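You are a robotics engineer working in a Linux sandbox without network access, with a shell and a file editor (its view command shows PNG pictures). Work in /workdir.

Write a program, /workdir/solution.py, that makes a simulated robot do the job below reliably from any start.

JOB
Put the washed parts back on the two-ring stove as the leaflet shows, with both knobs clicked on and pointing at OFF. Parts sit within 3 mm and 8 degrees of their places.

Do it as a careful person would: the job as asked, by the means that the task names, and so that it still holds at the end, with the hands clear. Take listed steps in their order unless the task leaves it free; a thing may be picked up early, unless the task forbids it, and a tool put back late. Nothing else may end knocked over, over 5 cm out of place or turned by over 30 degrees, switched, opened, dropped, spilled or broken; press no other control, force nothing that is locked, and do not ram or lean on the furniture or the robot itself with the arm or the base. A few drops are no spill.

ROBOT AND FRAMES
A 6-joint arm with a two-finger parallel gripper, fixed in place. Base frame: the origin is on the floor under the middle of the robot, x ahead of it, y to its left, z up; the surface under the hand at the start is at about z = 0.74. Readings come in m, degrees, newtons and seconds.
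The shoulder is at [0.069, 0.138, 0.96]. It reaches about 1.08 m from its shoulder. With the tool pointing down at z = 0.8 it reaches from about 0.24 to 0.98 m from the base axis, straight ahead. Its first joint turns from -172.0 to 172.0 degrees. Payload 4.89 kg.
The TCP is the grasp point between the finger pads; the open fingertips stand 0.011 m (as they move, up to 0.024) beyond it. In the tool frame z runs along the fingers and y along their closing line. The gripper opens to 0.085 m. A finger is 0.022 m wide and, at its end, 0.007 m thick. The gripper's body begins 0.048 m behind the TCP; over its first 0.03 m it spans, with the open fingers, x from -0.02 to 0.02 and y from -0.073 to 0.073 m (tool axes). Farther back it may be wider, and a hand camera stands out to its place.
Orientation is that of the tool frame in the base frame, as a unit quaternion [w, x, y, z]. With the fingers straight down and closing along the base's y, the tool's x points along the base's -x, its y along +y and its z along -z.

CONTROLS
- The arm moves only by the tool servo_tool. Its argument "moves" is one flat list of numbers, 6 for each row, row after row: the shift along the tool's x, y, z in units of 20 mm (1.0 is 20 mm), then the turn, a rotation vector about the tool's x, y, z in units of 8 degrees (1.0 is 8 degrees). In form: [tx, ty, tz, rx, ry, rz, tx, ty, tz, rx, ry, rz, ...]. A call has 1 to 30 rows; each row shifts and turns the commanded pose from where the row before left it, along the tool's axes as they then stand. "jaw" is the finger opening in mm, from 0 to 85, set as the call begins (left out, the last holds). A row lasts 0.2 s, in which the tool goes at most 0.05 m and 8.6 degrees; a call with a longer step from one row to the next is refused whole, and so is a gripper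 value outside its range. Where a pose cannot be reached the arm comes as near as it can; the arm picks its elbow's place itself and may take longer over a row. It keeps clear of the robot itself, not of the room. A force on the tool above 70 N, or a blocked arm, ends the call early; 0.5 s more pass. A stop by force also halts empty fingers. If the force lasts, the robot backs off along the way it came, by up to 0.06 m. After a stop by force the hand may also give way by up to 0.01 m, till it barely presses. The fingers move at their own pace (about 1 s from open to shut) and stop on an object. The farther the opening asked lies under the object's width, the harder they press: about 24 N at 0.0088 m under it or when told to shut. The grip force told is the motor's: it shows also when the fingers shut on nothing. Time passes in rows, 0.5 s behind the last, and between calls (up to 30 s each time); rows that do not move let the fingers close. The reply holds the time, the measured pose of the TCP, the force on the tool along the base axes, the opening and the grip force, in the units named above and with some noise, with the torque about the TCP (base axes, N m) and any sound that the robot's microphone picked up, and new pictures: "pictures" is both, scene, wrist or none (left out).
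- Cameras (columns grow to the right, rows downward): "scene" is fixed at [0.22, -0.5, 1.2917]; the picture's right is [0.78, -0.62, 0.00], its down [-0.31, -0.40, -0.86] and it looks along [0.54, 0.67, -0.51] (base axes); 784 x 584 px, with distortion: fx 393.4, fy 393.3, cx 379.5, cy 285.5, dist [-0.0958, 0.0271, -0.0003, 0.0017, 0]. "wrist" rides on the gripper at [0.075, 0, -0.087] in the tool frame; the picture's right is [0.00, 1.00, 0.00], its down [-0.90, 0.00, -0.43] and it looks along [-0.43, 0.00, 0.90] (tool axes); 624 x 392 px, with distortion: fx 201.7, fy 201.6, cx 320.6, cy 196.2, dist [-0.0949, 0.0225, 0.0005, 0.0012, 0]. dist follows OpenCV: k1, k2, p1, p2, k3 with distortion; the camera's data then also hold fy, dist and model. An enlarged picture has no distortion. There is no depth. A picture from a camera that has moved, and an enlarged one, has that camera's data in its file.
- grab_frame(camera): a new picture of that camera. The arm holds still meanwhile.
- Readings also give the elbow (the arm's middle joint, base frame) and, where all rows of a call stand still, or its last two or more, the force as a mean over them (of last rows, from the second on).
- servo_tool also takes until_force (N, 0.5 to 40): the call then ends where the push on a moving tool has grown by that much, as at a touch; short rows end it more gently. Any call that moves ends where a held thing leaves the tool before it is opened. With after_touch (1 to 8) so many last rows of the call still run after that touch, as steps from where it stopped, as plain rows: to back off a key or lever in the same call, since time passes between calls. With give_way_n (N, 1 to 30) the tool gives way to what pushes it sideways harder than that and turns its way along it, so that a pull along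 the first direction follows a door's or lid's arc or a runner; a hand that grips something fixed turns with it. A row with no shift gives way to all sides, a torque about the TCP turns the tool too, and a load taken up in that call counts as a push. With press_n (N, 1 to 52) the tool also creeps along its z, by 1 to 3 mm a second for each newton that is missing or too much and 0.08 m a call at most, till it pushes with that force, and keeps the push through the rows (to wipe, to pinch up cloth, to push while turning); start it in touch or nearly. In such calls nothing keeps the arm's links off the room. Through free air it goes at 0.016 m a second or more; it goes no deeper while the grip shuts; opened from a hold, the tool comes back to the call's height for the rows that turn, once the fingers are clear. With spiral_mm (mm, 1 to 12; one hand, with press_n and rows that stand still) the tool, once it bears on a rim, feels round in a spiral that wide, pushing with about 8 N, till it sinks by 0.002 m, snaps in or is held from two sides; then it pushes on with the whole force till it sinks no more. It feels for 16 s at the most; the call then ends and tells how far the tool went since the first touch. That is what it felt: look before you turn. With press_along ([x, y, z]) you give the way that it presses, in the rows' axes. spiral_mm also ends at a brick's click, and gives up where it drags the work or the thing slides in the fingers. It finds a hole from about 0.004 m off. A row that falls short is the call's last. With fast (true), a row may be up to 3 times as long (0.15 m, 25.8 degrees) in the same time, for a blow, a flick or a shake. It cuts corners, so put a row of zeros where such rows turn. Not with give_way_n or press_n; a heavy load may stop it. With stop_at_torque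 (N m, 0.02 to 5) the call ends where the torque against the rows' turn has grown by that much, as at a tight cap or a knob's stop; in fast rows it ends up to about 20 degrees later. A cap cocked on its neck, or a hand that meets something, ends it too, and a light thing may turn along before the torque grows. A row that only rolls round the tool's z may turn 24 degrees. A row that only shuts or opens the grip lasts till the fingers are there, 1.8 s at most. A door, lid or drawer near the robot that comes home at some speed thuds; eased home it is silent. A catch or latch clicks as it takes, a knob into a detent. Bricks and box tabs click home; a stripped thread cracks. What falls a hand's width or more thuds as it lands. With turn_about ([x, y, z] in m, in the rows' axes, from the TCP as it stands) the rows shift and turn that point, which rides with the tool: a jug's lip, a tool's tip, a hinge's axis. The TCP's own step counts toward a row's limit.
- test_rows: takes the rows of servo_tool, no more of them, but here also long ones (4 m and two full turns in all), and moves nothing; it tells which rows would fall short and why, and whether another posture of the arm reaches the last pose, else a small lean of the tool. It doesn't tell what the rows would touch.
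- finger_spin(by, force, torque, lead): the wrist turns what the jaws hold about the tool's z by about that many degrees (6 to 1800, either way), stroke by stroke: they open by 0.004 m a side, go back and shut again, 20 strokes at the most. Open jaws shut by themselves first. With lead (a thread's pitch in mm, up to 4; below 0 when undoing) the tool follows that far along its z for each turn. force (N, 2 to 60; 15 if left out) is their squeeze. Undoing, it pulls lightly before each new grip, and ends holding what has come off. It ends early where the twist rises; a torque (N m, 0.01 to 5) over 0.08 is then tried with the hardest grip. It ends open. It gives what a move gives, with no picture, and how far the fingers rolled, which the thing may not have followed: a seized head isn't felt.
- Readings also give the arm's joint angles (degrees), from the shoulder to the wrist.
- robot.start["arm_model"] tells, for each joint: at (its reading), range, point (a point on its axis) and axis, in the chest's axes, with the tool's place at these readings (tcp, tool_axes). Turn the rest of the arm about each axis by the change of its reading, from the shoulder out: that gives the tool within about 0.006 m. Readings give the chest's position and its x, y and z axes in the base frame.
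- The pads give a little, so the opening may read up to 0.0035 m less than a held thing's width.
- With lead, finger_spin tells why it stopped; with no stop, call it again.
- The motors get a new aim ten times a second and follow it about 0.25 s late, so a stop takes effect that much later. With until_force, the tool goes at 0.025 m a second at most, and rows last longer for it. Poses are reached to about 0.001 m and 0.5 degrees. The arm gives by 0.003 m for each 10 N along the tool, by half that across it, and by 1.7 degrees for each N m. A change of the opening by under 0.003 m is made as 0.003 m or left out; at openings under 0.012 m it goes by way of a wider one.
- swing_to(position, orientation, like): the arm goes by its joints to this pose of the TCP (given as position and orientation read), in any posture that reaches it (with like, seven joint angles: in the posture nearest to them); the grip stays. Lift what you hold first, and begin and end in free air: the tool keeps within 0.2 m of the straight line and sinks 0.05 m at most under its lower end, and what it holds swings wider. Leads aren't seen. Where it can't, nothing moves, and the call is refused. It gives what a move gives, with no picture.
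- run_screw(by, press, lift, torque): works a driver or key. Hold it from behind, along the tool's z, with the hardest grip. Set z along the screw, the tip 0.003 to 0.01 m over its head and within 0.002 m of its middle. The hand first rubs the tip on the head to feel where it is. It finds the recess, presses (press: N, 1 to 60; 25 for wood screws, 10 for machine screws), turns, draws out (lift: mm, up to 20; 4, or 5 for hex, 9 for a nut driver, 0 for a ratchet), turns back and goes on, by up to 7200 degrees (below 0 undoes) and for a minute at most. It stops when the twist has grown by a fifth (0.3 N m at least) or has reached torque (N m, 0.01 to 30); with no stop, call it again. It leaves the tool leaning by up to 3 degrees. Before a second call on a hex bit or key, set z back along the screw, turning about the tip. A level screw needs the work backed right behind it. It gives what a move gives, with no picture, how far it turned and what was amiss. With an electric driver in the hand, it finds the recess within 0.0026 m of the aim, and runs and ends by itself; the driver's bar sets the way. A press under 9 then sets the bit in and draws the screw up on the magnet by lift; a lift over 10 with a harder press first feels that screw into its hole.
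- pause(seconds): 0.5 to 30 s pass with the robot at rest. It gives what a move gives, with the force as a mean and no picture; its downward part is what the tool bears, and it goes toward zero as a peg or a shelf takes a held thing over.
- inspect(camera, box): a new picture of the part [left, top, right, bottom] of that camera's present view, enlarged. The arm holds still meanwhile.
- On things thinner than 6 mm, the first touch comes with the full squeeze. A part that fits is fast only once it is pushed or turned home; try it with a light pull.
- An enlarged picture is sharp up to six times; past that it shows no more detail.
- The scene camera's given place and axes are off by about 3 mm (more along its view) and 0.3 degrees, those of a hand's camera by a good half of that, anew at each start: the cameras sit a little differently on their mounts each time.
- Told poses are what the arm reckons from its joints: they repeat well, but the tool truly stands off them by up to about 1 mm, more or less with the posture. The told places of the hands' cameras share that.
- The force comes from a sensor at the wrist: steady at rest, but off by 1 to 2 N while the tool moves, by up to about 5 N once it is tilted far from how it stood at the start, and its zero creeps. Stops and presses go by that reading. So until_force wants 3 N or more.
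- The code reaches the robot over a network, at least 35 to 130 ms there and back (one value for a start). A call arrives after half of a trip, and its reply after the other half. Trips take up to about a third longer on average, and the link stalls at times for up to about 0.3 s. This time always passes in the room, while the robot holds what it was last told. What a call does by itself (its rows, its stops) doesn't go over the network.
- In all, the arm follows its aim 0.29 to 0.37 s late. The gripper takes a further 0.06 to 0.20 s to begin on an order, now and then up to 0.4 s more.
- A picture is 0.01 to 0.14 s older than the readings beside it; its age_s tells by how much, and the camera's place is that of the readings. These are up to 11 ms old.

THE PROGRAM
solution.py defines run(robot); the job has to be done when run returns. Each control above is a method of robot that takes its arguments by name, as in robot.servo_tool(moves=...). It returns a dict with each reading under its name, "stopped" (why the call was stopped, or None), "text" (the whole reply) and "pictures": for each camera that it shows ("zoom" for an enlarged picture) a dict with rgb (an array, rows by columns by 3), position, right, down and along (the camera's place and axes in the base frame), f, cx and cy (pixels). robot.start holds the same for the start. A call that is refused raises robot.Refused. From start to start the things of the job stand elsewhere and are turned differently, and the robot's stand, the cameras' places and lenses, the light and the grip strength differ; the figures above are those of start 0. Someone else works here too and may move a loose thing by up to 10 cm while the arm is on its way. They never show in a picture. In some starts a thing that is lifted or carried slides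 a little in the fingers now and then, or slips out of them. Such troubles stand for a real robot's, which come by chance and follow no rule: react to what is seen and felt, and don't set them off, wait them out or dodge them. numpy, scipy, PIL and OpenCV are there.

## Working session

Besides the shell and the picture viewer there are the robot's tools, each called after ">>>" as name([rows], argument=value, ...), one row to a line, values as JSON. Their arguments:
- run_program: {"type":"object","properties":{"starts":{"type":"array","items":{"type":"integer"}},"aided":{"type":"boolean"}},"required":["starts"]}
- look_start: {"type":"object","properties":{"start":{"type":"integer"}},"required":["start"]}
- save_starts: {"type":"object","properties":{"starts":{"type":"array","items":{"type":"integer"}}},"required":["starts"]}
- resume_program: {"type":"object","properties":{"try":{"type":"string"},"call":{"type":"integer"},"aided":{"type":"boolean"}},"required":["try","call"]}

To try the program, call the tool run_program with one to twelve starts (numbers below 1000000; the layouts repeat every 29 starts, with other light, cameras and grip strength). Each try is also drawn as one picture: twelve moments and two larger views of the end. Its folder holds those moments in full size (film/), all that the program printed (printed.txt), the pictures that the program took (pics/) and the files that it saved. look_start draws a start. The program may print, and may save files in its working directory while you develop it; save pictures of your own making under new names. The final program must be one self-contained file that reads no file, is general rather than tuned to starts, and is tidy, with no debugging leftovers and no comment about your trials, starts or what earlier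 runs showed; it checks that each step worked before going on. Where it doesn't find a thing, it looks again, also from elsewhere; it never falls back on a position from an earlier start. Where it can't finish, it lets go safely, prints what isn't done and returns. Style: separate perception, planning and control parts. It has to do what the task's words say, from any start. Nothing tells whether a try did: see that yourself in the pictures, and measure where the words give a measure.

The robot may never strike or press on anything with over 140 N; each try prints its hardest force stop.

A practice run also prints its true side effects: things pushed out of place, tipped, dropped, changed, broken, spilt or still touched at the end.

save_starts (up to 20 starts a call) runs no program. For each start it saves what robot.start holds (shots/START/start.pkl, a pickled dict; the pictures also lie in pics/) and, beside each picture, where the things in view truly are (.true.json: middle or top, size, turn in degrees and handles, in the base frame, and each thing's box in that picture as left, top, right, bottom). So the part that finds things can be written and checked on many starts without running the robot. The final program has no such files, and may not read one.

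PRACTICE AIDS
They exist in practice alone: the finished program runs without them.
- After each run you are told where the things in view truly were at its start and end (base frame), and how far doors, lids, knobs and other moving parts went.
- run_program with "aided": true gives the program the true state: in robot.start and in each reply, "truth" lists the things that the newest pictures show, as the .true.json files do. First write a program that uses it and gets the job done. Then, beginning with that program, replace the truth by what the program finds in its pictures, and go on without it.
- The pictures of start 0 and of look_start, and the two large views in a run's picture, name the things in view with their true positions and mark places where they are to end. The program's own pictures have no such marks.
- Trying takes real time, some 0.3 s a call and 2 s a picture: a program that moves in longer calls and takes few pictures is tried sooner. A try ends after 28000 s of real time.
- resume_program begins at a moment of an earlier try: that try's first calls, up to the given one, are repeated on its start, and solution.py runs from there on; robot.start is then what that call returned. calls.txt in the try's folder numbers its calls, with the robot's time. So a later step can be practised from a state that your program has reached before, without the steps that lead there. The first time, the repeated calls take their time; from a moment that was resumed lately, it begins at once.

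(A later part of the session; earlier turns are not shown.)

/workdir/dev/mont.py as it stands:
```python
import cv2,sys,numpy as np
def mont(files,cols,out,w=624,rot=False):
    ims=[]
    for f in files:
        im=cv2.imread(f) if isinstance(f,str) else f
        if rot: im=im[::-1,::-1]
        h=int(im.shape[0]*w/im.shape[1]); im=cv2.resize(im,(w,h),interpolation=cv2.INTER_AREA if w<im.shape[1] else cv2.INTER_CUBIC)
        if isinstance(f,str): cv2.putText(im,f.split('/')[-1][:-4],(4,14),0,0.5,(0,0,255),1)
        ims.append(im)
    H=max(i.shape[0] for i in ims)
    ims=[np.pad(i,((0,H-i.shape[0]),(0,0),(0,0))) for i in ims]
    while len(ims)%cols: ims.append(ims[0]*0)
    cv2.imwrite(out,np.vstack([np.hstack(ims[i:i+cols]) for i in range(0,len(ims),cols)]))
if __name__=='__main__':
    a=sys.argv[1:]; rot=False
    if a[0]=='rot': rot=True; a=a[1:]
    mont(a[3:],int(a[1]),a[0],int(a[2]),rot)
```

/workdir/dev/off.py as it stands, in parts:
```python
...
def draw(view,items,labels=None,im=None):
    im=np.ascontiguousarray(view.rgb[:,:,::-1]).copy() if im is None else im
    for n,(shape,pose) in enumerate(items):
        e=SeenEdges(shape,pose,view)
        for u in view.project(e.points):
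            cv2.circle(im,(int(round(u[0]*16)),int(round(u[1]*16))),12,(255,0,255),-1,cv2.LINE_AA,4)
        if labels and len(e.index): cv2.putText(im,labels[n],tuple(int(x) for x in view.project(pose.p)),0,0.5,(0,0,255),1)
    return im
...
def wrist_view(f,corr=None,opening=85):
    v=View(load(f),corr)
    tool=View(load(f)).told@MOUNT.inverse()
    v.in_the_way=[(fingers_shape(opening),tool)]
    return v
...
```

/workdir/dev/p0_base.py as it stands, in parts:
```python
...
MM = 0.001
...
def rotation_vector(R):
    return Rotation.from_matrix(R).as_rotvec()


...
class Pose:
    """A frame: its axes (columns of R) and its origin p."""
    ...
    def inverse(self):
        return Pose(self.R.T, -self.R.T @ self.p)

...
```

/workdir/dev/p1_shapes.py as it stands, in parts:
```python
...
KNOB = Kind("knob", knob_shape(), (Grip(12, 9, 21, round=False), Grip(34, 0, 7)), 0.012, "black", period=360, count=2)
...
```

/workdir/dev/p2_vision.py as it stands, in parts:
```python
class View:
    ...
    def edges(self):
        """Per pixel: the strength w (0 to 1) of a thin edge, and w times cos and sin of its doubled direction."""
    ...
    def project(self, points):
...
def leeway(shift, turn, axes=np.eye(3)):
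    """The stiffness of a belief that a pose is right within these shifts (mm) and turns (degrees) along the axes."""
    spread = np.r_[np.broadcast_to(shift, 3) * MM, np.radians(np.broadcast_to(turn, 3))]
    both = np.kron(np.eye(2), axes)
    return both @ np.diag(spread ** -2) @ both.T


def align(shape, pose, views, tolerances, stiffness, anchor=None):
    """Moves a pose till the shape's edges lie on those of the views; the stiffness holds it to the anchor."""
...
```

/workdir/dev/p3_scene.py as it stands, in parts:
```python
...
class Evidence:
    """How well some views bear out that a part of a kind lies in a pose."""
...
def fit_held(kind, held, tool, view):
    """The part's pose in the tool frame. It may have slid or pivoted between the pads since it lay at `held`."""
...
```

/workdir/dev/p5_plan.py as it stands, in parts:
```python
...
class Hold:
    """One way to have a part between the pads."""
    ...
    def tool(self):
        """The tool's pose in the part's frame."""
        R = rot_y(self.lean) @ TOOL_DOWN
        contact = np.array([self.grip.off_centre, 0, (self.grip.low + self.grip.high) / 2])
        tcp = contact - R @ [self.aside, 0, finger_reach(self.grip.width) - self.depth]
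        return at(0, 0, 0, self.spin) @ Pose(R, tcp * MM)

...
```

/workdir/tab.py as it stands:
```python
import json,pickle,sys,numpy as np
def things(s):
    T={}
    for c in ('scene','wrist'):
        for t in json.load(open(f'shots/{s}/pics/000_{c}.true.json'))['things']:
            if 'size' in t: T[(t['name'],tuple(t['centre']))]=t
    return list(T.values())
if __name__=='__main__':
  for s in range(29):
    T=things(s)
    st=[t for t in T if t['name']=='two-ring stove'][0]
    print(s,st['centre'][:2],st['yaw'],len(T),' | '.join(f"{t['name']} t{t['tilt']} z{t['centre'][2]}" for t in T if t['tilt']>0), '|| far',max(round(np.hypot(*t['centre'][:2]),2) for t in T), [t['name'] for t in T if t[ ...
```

>>> run_program(starts=[3])

```text
start 3: the program ran to its end; ended at 609 s after 406 calls; force stops 0; side effects: none; picture: runs/012_start3/film.png
truly, at the start (base frame, m): two-ring stove middle [0.775, 0.13, 0.786], turned -90.0 degrees; drip pan middle [0.63, 0.41, 0.758], turned -90.0 degrees; large burner middle [0.7, 0.53, 0.768], turned -90.0 degrees; large flame ring middle [0.581, 0.538, 0.758], turned 100.0 degrees; large burner cover middle [0.605, 0.295, 0.758], turned -90.0 degrees; pan support middle [0.835, 0.458, 0.781], turned 7.0 degrees; drip pan middle [0.63, -0.15, 0.758], turned -90.0 degrees; small burner middle [0.601, -0.292, 0.768], turned -137.0 degrees; small flame ring middle [0.827, -0.349, 0.746], turned 70.0 degrees; small burner cover middle [0.574, -0.043, 0.758], turned -63.0 degrees; pan support middle [0.856, -0.194, 0.781], turned -103.0 degrees; coffee pot trivet middle [0.605, 0.13, 0.759], turned -90.0 degrees; gas knob middle [0.574, 0.209, 0.763], turned -67.0 degrees; gas knob middle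 [0.572, 0.056, 0.763], turned 172.0 degrees
truly, at the end (base frame, m): two-ring stove middle [0.774, 0.13, 0.786], turned -90.0 degrees; drip pan middle [0.803, 0.218, 0.813], turned -106.0 degrees; large burner middle [0.803, 0.218, 0.824], turned -120.0 degrees; large flame ring middle [0.803, 0.218, 0.84], turned 70.0 degrees; large burner cover middle [0.802, 0.218, 0.847], turned -92.0 degrees; pan support middle [0.803, 0.218, 0.836], turned 0.0 degrees; drip pan middle [0.802, 0.042, 0.813], turned -75.0 degrees; small burner middle [0.802, 0.042, 0.824], turned -107.0 degrees; small flame ring middle [0.802, 0.043, 0.84], turned 100.0 degrees; small burner cover middle [0.802, 0.043, 0.847], turned -49.0 degrees; pan support middle [0.803, 0.042, 0.836], turned -90.0 degrees; coffee pot trivet middle [0.802, 0.042, 0.867], turned -75.0 degrees; gas knob middle [0.695, 0.219, 0.821], turned -90.0 degrees; gas knob middle [0.694, 0.043, 0.821], turned -90.0 degrees
truly, parts that move: churn crank turns from 0 (shut) to 360 (open) degrees: 0 at the start, 0 to 0 on the way, 0 at the end; churn paddle turns from 0 (shut) to 360 (open) degrees: 0 at the start, 0 to 0 on the way, 0 at the end
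 0.3s
  seen pic57 left pan support ('pan support [803.2, 218.2, 835.3] t0 n1 s0.74 f1.00 m733', [0.7, 0.1])
left pan support: seated
  pick pan support l0 d6.0 a0 g9 w6 st0 yaw-58 0.1s
  review pic58 pan support [856.5, -192.8, 780.6] t0 n2 s0.78 f1.00 m959 moved 0.5/0.1
  pick pan support l0 d6.0 a0 g9 w6 st0 yaw-58 0.1s
    . 550s {'jaw': 0.0}  [] [874.0, -220.7, 824.7] [-0.4, 0.0, 0.0] w 0.0059
  held pic59 s0.81 f0.99 m963 d [-0.4, 0.2, -0.3] [-0.1, 0.1, -0.1] 0.4s
  stove_in [-0.7, 0.4, 0.2] 0.2s
  lower goal [825.3, 20.3, 879.7]
    . 562s {'until_force': 4} stopped in row 8: touch [] [825.8, 19.9, 880.0] [1.1, 0.1, -2.0] w 0.0059
    . 563s {'jaw': 24.0}  [] [825.7, 19.9, 880.0] [0.7, -0.1, -0.4] w 0.0239
  stove_in [-0.7, 0.3, -0.3] 0.2s
  seen pic60 right pan support ('pan support [803.7, 43.1, 835.0] t0 n1 s0.79 f1.00 m835', [1.4, 0.2])
right pan support: seated
  pick trivet l0 d8.0 a0 g9 w60 st0 yaw-22 0.8s
    . 568s {'jaw': 78.0}  [] [825.6, 20.1, 950.3] [0.2, 0.1, -0.9] w 0.0781
  review pic61 trivet [605.5, 130.7, 758.3] t0 n3 s0.85 f0.90 m222 moved 0.3/0.0
  pick trivet l0 d8.0 a0 g9 w60 st0 yaw-21 0.5s
    . 580s {'jaw': 0.0}  [] [605.9, 130.6, 772.0] [0.2, -0.1, -0.1] w 0.0592
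  held pic62 s0.83 f1.00 m201 d [-0.2, 0.1, -0.2] [-0.1, -0.2, -0.0] 0.2s
  stove_in [-0.3, 0.2, 0.3] 0.3s
  lower goal [802.8, 43.2, 880.4]
    . 591s {'until_force': 4} stopped in row 9: touch [] [803.1, 43.1, 879.7] [0.7, 0.0, -0.2] w 0.0592
    . 593s {'jaw': 78.0}  [] [803.1, 43.1, 879.7] [0.5, -0.2, -0.4] w 0.0781
  stove_in [0.3, 0.5, 0.2] 0.2s
  seen pic63 right trivet ('trivet [803.1, 43.5, 866.3] t0 n1 s0.68 f1.00 m159', [0.4, 0.3])
right trivet: seated
  stove_in [0.0, -0.3, -0.5] 0.7s
  seen pic64 left knob ('knob [694.7, 219.3, 819.5] t1 n1 s0.74 f1.00 m115', [0.8, 1.8])
  stove_in [0.0, -0.3, -0.4] 0.6s
  seen pic64 left large cover ('large cover [802.6, 218.9, 846.2] t1 n1 s0.56 f1.00 m62', [0.8, 1.4])
  stove_in [-0.0, -0.2, -0.4] 0.5s
  seen pic64 left pan support ('pan support [803.2, 218.5, 835.3] t0 n1 s0.73 f0.98 m767', [0.3, 0.3])
  stove_in [0.0, 0.5, -0.1] 0.7s
  seen pic65 right knob ('knob [694.4, 43.8, 819.8] t1 n1 s0.82 f1.00 m140', [0.7, 1.3])
  stove_in [-0.1, 0.6, -0.3] 0.5s
  seen pic65 right pan support ('pan support [804.1, 43.4, 835.1] t0 n1 s0.67 f0.99 m539', [1.2, 0.1])
  stove_in [-0.0, 0.6, -0.1] 0.6s
  seen pic65 right trivet ('trivet [802.8, 43.3, 866.1] t0 n1 s0.81 f1.00 m213', [0.4, 0.1])
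All parts are back on the stove.
```

```bash
cd /workdir && head -150 runs/012_start3/printed.txt | cut -c1-190 | grep -v "jaw\|^  pick"
```

```text
  cal ([775.3, 131.0, 806.2], [0.0, -0.0, 0.1]) ([-0.7, 1.3, 0.9], [0.0, -0.0, 0.0])
  discover pic9 th=False 9.2s missing [] 
      + pan support [856.8, -192.4, 780.5] t0 n1 s0.86 f0.99 m1097 
      + pan support [835.2, 458.8, 780.6] t0 n1 s0.81 f0.97 m1036 
      + drip pan [630.1, 410.5, 757.2] t0 n1 s0.90 f0.99 m676 
      + drip pan [630.4, -148.6, 757.2] t0 n1 s0.87 f0.99 m630 
      + small flame ring [827.9, -347.9, 745.7] t0 n1 s0.96 f0.99 m270 
      + trivet [605.6, 131.0, 758.1] t0 n1 s0.87 f0.97 m248 
      + large flame ring [581.1, 538.6, 757.7] t0 n1 s0.79 f0.88 m228 
      + large cover [605.4, 295.6, 757.7] t0 n2 s0.78 f0.99 m173 
      + small burner [601.7, -290.9, 767.1] t0 n1 s0.75 f0.98 m197 
      + large burner [700.3, 530.9, 766.8] t0 n2 s0.63 f1.00 m192 
      + small cover [574.7, -42.1, 757.7] t0 n2 s0.77 f1.00 m137 
      + knob [574.2, 210.2, 762.6] t0 n1 s0.70 f0.96 m112 
      + knob [572.9, 56.4, 762.6] t0 n1 s0.75 f0.75 m103
  review pic10 trivet [605.6, 130.8, 758.2] t0 n2 s0.94 f0.86 m231 moved 0.2/0.0
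  review pic10 knob [574.3, 210.0, 762.6] t0 n2 s0.78 f0.97 m136 moved 0.3/0.3
  held pic11 s0.73 f1.00 m86 d [-1.7, 0.3, -0.1] [0.0, -0.3, 0.1] 0.2s
  stove_in [0.3, -0.3, 0.2] 0.0s
  lower goal [693.8, 218.3, 842.2]
    . 70s {'until_force': 4} stopped in row 11: touch [] [693.9, 218.7, 842.1] [0.5, 0.2, 0.2] w 0.0121
    . 72s {'press_n': 22}  ['heard: snap'] [694.2, 218.4, 841.1] [-5.2, -0.9, 21.1] w 0.0121
  stove_in [0.4, -0.3, 0.0] 0.0s
  seen pic12 left knob ('knob [695.2, 218.9, 820.0] t1 n1 s0.85 f0.96 m158', [0.4, 0.9])
left knob: seated
  review pic13 knob [572.3, 56.3, 762.7] t0 n2 s0.78 f0.98 m138 moved 0.6/0.6
  held pic14 s0.74 f1.00 m89 d [-1.6, 0.3, -0.6] [-0.0, -19.6, -0.0] 0.2s
  stove_in [0.4, -0.0, 0.4] 0.0s
  held pic15 s0.75 f0.97 m86 d [1.8, 0.1, -3.9] [0.1, -0.4, 0.1] 0.2s
  stove_in [-0.5, 0.4, 0.3] 0.0s
  lower goal [701.2, 42.9, 836.8]
    . 106s {'until_force': 4} stopped in row 3: touch [] [701.3, 42.7, 853.9] [-0.5, 1.3, -1.3] w 0.0121
    . 109s {'press_n': 9}  [] [701.6, 42.7, 853.8] [-2.2, 1.3, 8.5] w 0.0121
    . 118s {'press_n': 9, 'spiral_mm': 3} stopped in row 8: it sank and bears again, or is held from two sides; the commanded pose is now the measured one [] [705.3, 41.8, 846.8] [-1.1, 2.5,
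  held pic16 s0.66 f1.00 m75 d [0.4, -0.0, 2.1] [0.0, 8.2, 0.1] 0.2s
  stove_in [-0.3, 0.3, 0.1] 0.0s
  held pic17 s0.64 f1.00 m69 d [0.1, 0.0, -0.0] [-0.0, 0.2, 0.1] 0.2s
  stove_in [0.5, 0.2, -0.1] 0.0s
  lower goal [700.8, 42.6, 839.0]
    . 129s {'until_force': 4} stopped in row 5: touch [] [700.8, 42.3, 851.1] [0.1, 1.4, -0.9] w 0.0121
    . 131s {'press_n': 9}  [] [700.8, 42.2, 846.2] [-2.3, 1.0, 8.6] w 0.0121
    . 137s {'press_n': 9, 'spiral_mm': 3} stopped in row 8: it sank and bears again, or is held from two sides; the commanded pose is now the measured one [] [700.3, 42.5, 845.9] [0.6, 0.3, 
  held pic18 s0.65 f0.99 m72 d [-0.0, -0.1, -0.0] [0.0, 0.1, 0.1] 0.2s
  stove_in [0.6, 0.2, -0.1] 0.0s
  lower goal [700.7, 42.7, 839.0]
    . 144s {'until_force': 4} stopped in row 7: touch [] [700.3, 42.6, 846.0] [-0.4, 0.9, -1.0] w 0.0121
    . 146s {'press_n': 9}  [] [700.3, 42.6, 845.8] [-3.2, 1.2, 10.2] w 0.0121
    . 153s {'press_n': 9, 'spiral_mm': 3} stopped in row 8: it sank and bears again, or is held from two sides; the commanded pose is now the measured one [] [700.6, 42.8, 845.6] [-1.2, 0.1,
right knob: the part didn't go in
  held pic19 s0.48 f1.00 m28 d [0.1, 0.3, -0.0] [-0.0, -0.1, 0.0] 0.2s
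    . 164s {'until_force': 3.5} stopped in row 10: touch [] [750.7, -114.1, 786.8] [0.6, 0.2, 0.0] w 0.0121
  discover pic20 th=False 0.3s missing [] 
      + knob [745.1, -113.5, 762.6] t0 n1 s0.84 f1.00 m148
  review pic21 drip pan [630.6, -148.8, 757.2] t0 n2 s0.88 f0.98 m572 moved 0.3/0.0
  review pic21 trivet [605.5, 131.0, 758.2] t0 n3 s0.92 f0.95 m235 moved 0.2/0.0
  review pic21 small cover [574.6, -42.3, 757.7] t0 n3 s0.94 f1.00 m136 moved 0.3/0.0
  review pic21 knob [745.2, -113.7, 762.7] t0 n2 s0.77 f0.95 m139 moved 0.2/0.1
  review pic22 knob [745.2, -113.7, 762.7] t0 n3 s0.76 f1.00 m133 moved 0.0/0.1
  held pic23 s0.76 f1.00 m97 d [0.4, 0.2, -1.0] [0.1, -18.7, 0.0] 0.2s
  stove_in [-0.6, 0.4, 0.2] 0.0s
  held pic24 s0.74 f0.99 m88 d [1.6, 0.2, -4.1] [-0.0, -0.6, 0.0] 0.2s
  stove_in [-0.8, 0.9, 0.2] 0.0s
  lower goal [702.0, 43.5, 835.6]
    . 200s {'until_force': 4} stopped in row 3: touch [] [701.8, 43.4, 852.9] [0.0, 1.7, -1.1] w 0.0121
    . 202s {'press_n': 9}  [] [702.0, 43.4, 852.8] [-2.1, 2.0, 8.4] w 0.0121
    . 208s {'press_n': 9, 'spiral_mm': 3} stopped in row 8: it sank and bears again, or is held from two sides; the commanded pose is now the measured one [] [705.4, 43.3, 846.1] [-0.5, 1.1,
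  held pic25 s0.74 f0.98 m87 d [2.2, 0.2, -4.2] [0.1, -0.7, 0.0] 0.2s
  stove_in [-0.9, 1.0, 0.1] 0.0s
  lower goal [702.7, 43.4, 830.8]
    . 214s {'until_force': 4} stopped in row 3: touch [] [703.1, 43.7, 852.6] [0.5, 2.1, -0.2] w 0.0121
    . 217s {'press_n': 9}  [] [703.2, 43.5, 852.6] [0.5, 3.4, 8.2] w 0.0121
    . 225s {'press_n': 9, 'spiral_mm': 3} stopped in row 8: it sank and bears again, or is held from two sides; the commanded pose is now the measured one [] [706.0, 42.8, 846.1] [0.5, 1.1, 
  held pic26 s0.56 f1.00 m50 d [-1.5, -0.1, 6.7] [-0.1, 7.9, -0.0] 0.2s
    . 238s {'until_force': 3.5} stopped in row 10: touch [] [752.6, -114.6, 786.5] [-0.3, 0.6, -0.7] w 0.0121
  discover pic27 th=False 0.3s missing [] 
      + knob [745.2, -113.7, 762.6] t0 n1 s0.81 f1.00 m137
  review pic28 knob [745.3, -114.0, 762.6] t0 n2 s0.79 f1.00 m145 moved 0.3/0.7
  held pic29 s0.76 f1.00 m98 d [0.6, 0.3, -0.0] [-0.0, -0.1, 0.0] 0.2s
  stove_in [-0.6, 0.7, 0.1] 0.0s
  lower goal [695.4, 43.3, 842.1]
    . 264s {'until_force': 4} stopped in row 12: touch [] [695.3, 43.0, 842.7] [1.3, -0.2, 0.3] w 0.0121
    . 266s {'press_n': 22}  ['heard: snap'] [695.5, 43.4, 841.6] [-3.2, 2.4, 23.2] w 0.0121
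  stove_in [-0.3, 0.8, -0.2] 0.0s
  seen pic30 right knob ('knob [694.7, 43.7, 819.7] t1 n1 s0.92 f1.00 m188', [0.3, 1.0])
right knob: seated
  review pic31 drip pan [630.2, 410.6, 757.3] t0 n2 s0.87 f0.99 m628 moved 0.1/0.0
  review pic31 large flame ring [581.0, 539.0, 757.8] t0 n2 s0.82 f1.00 m269 moved 0.4/0.0
  held pic32 s0.75 f1.00 m347 d [0.1, 0.2, -0.5] [0.0, -0.2, 0.0] 0.4s
  stove_in [-0.3, 0.2, 0.1] 0.0s
  lower goal [803.2, 219.0, 833.2]
    . 298s {'until_force': 4} stopped in row 12: touch [] [803.5, 219.2, 833.3] [0.9, 0.3, -0.3] w 0.0415
  stove_in [-0.2, 0.1, -0.0] 0.1s
  seen pic33 left drip pan ('drip pan [803.2, 219.6, 812.3] t0 n1 s0.85 f1.00 m598', [0.5, 0.4])
left drip pan: seated
  review pic34 drip pan [630.6, -148.9, 757.2] t0 n3 s0.79 f0.99 m516 moved 0.2/0.0
  review pic34 small burner [601.6, -291.3, 767.2] t0 n2 s0.79 f0.79 m147 moved 0.4/0.0
  held pic35 s0.75 f1.00 m335 d [0.1, 0.2, -0.5] [-0.3, -0.6, -0.0] 0.4s
  stove_in [-0.8, 0.5, 0.7] 0.1s
  lower goal [802.6, 43.4, 833.9]
    . 325s {'until_force': 4} stopped in row 12: touch [] [802.9, 43.2, 833.3] [0.5, 0.2, -1.1] w 0.0412
  stove_in [-0.6, 0.4, 0.5] 0.1s
  seen pic36 right drip pan ('drip pan [802.5, 43.1, 812.5] t1 n1 s0.86 f1.00 m591', [0.2, 0.8])
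right drip pan: seated
  review pic37 large burner [700.2, 530.9, 767.2] t0 n3 s0.80 f0.97 m344 moved 0.3/0.0
  held pic38 s0.76 f1.00 m276 d [-0.4, 0.1, -0.2] [0.0, 0.1, -0.0] 0.3s
  stove_in [0.2, -0.0, 0.4] 0.1s
  lower goal [803.0, 218.9, 838.4]
    . 356s {'until_force': 4} stopped in row 12: touch [] [803.4, 219.2, 838.4] [0.5, -0.1, -0.8] w 0.0549
  stove_in [0.2, 0.1, 0.2] 0.1s
  seen pic39 left large burner ('large burner [803.8, 219.5, 823.4] t0 n1 s0.75 f1.00 m319', [0.6, 0.1])
left large burner: seated
  review pic40 small burner [601.6, -291.3, 767.2] t0 n3 s0.73 f0.95 m196 moved 0.0/0.0
  held pic41 s0.72 f1.00 m175 d [-0.6, 0.4, -0.2] [-0.0, 0.0, 0.0] 0.3s
  stove_in [-0.6, 0.3, 0.3] 0.1s
  lower goal [802.0, 43.1, 841.5]
```

View /workdir/runs/012_start3/film.png

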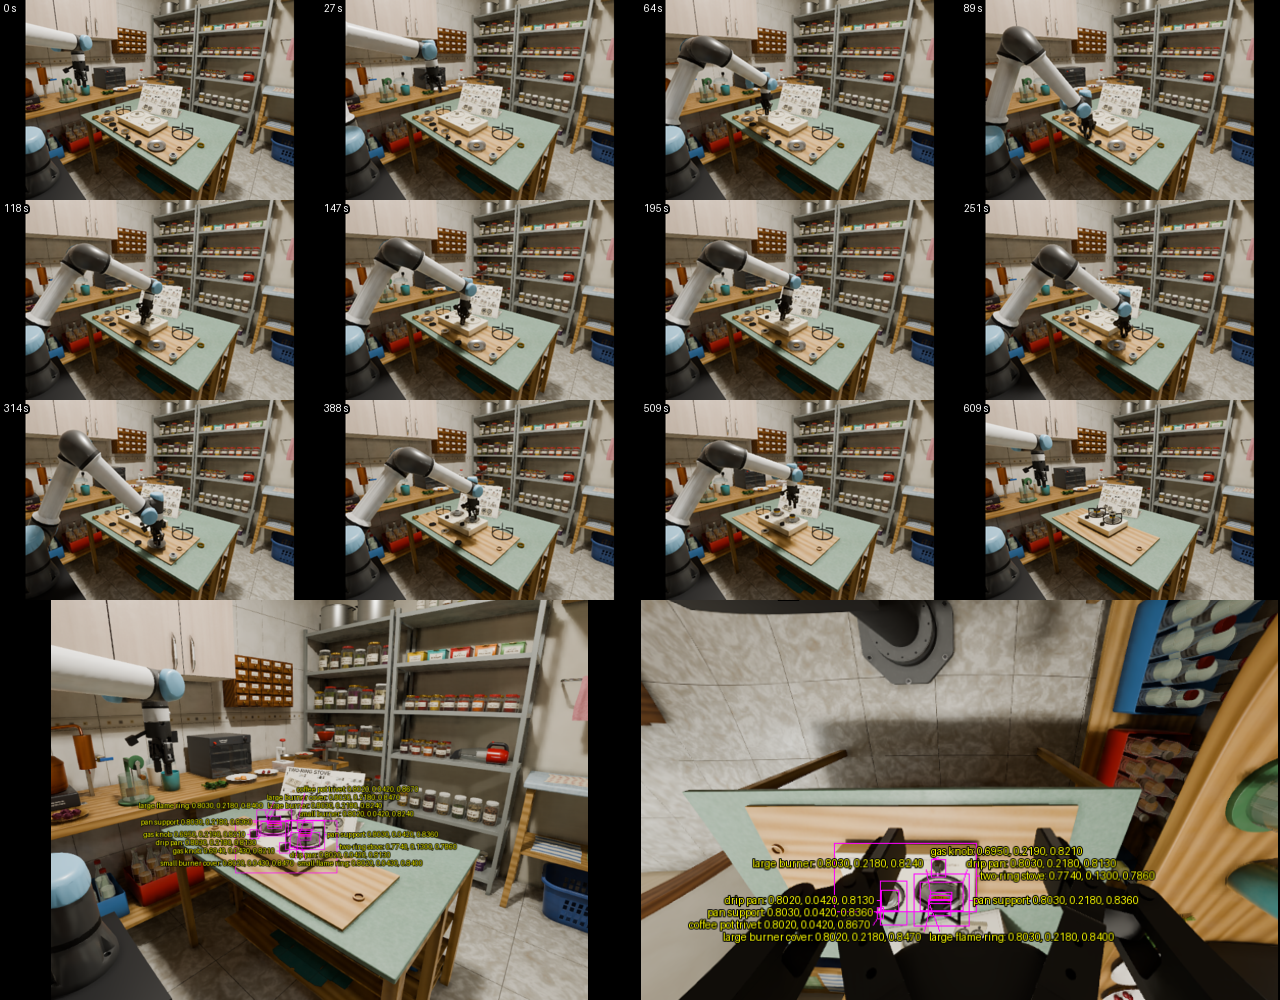

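```bash
cd /workdir && cat >> dev/off.py <<'E'
def run_pics(d): return [None]+[f for f in sorted(glob.glob(f'runs/{d}/pics/*.png')) if '/000_' not in f]
E
cat > /tmp/d.py <<'E'
exec(open('dev/off.py').read())
F=run_pics('012_start3'); corr=Pose(np.eye(3),np.array([-0.7,1.3,0.9])*MM)
held=Hold(KNOB.grips[0],0,0,6,0,9).tool.inverse()
ims=[]
for n in (11,14,15,23):
    v=wrist_view(F[n],corr,12); tool=v.told@MOUNT.inverse()
    h,e=fit_held(KNOB,held,tool,v)
    u=v.project((tool@held).p).astype(int)
    raw=np.clip(255*(v.rgb[:,:,::-1]/255.)**0.6,0,255).astype(np.uint8)
    E=cv2.cvtColor((v.edges[...,0]*255).astype(np.uint8),8)
    for im in (raw,draw(v,[(KNOB.shape,tool@held)],im=raw.copy()),draw(v,[(KNOB.shape,tool@h)],im=raw.copy()),E):
        ims.append(im[u[1]-110:u[1]+90,u[0]-100:u[0]+100])
    e0=Evidence(KNOB,align(KNOB.shape,tool@held,[v],(1.2,.7),leeway((1.0, 0.4, 0.3), (0.7, 1.0, 0.7), tool.R)),[v])
    print(n,v.rgb.shape,np.round(np.degrees(rotation_vector(h.R@held.R.T)),1),round(e.merit*1000),round(e.share,2),round(e0.merit*1000),round(e0.share,2))
mont(ims,4,'/tmp/a.png',400)
E
python3 /tmp/d.py
```

```text
11 (388, 624, 3) [  0.1 -19.9   0.1] 92 0.75 81 0.7
14 (388, 624, 3) [  0.1 -19.3  -0.1] 84 0.77 71 0.66
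15 (388, 624, 3) [ 0.1  0.3 -0. ] 83 0.71 78 0.69
23 (388, 624, 3) [  0.3 -18.7   0. ] 94 0.75 91 0.74
```

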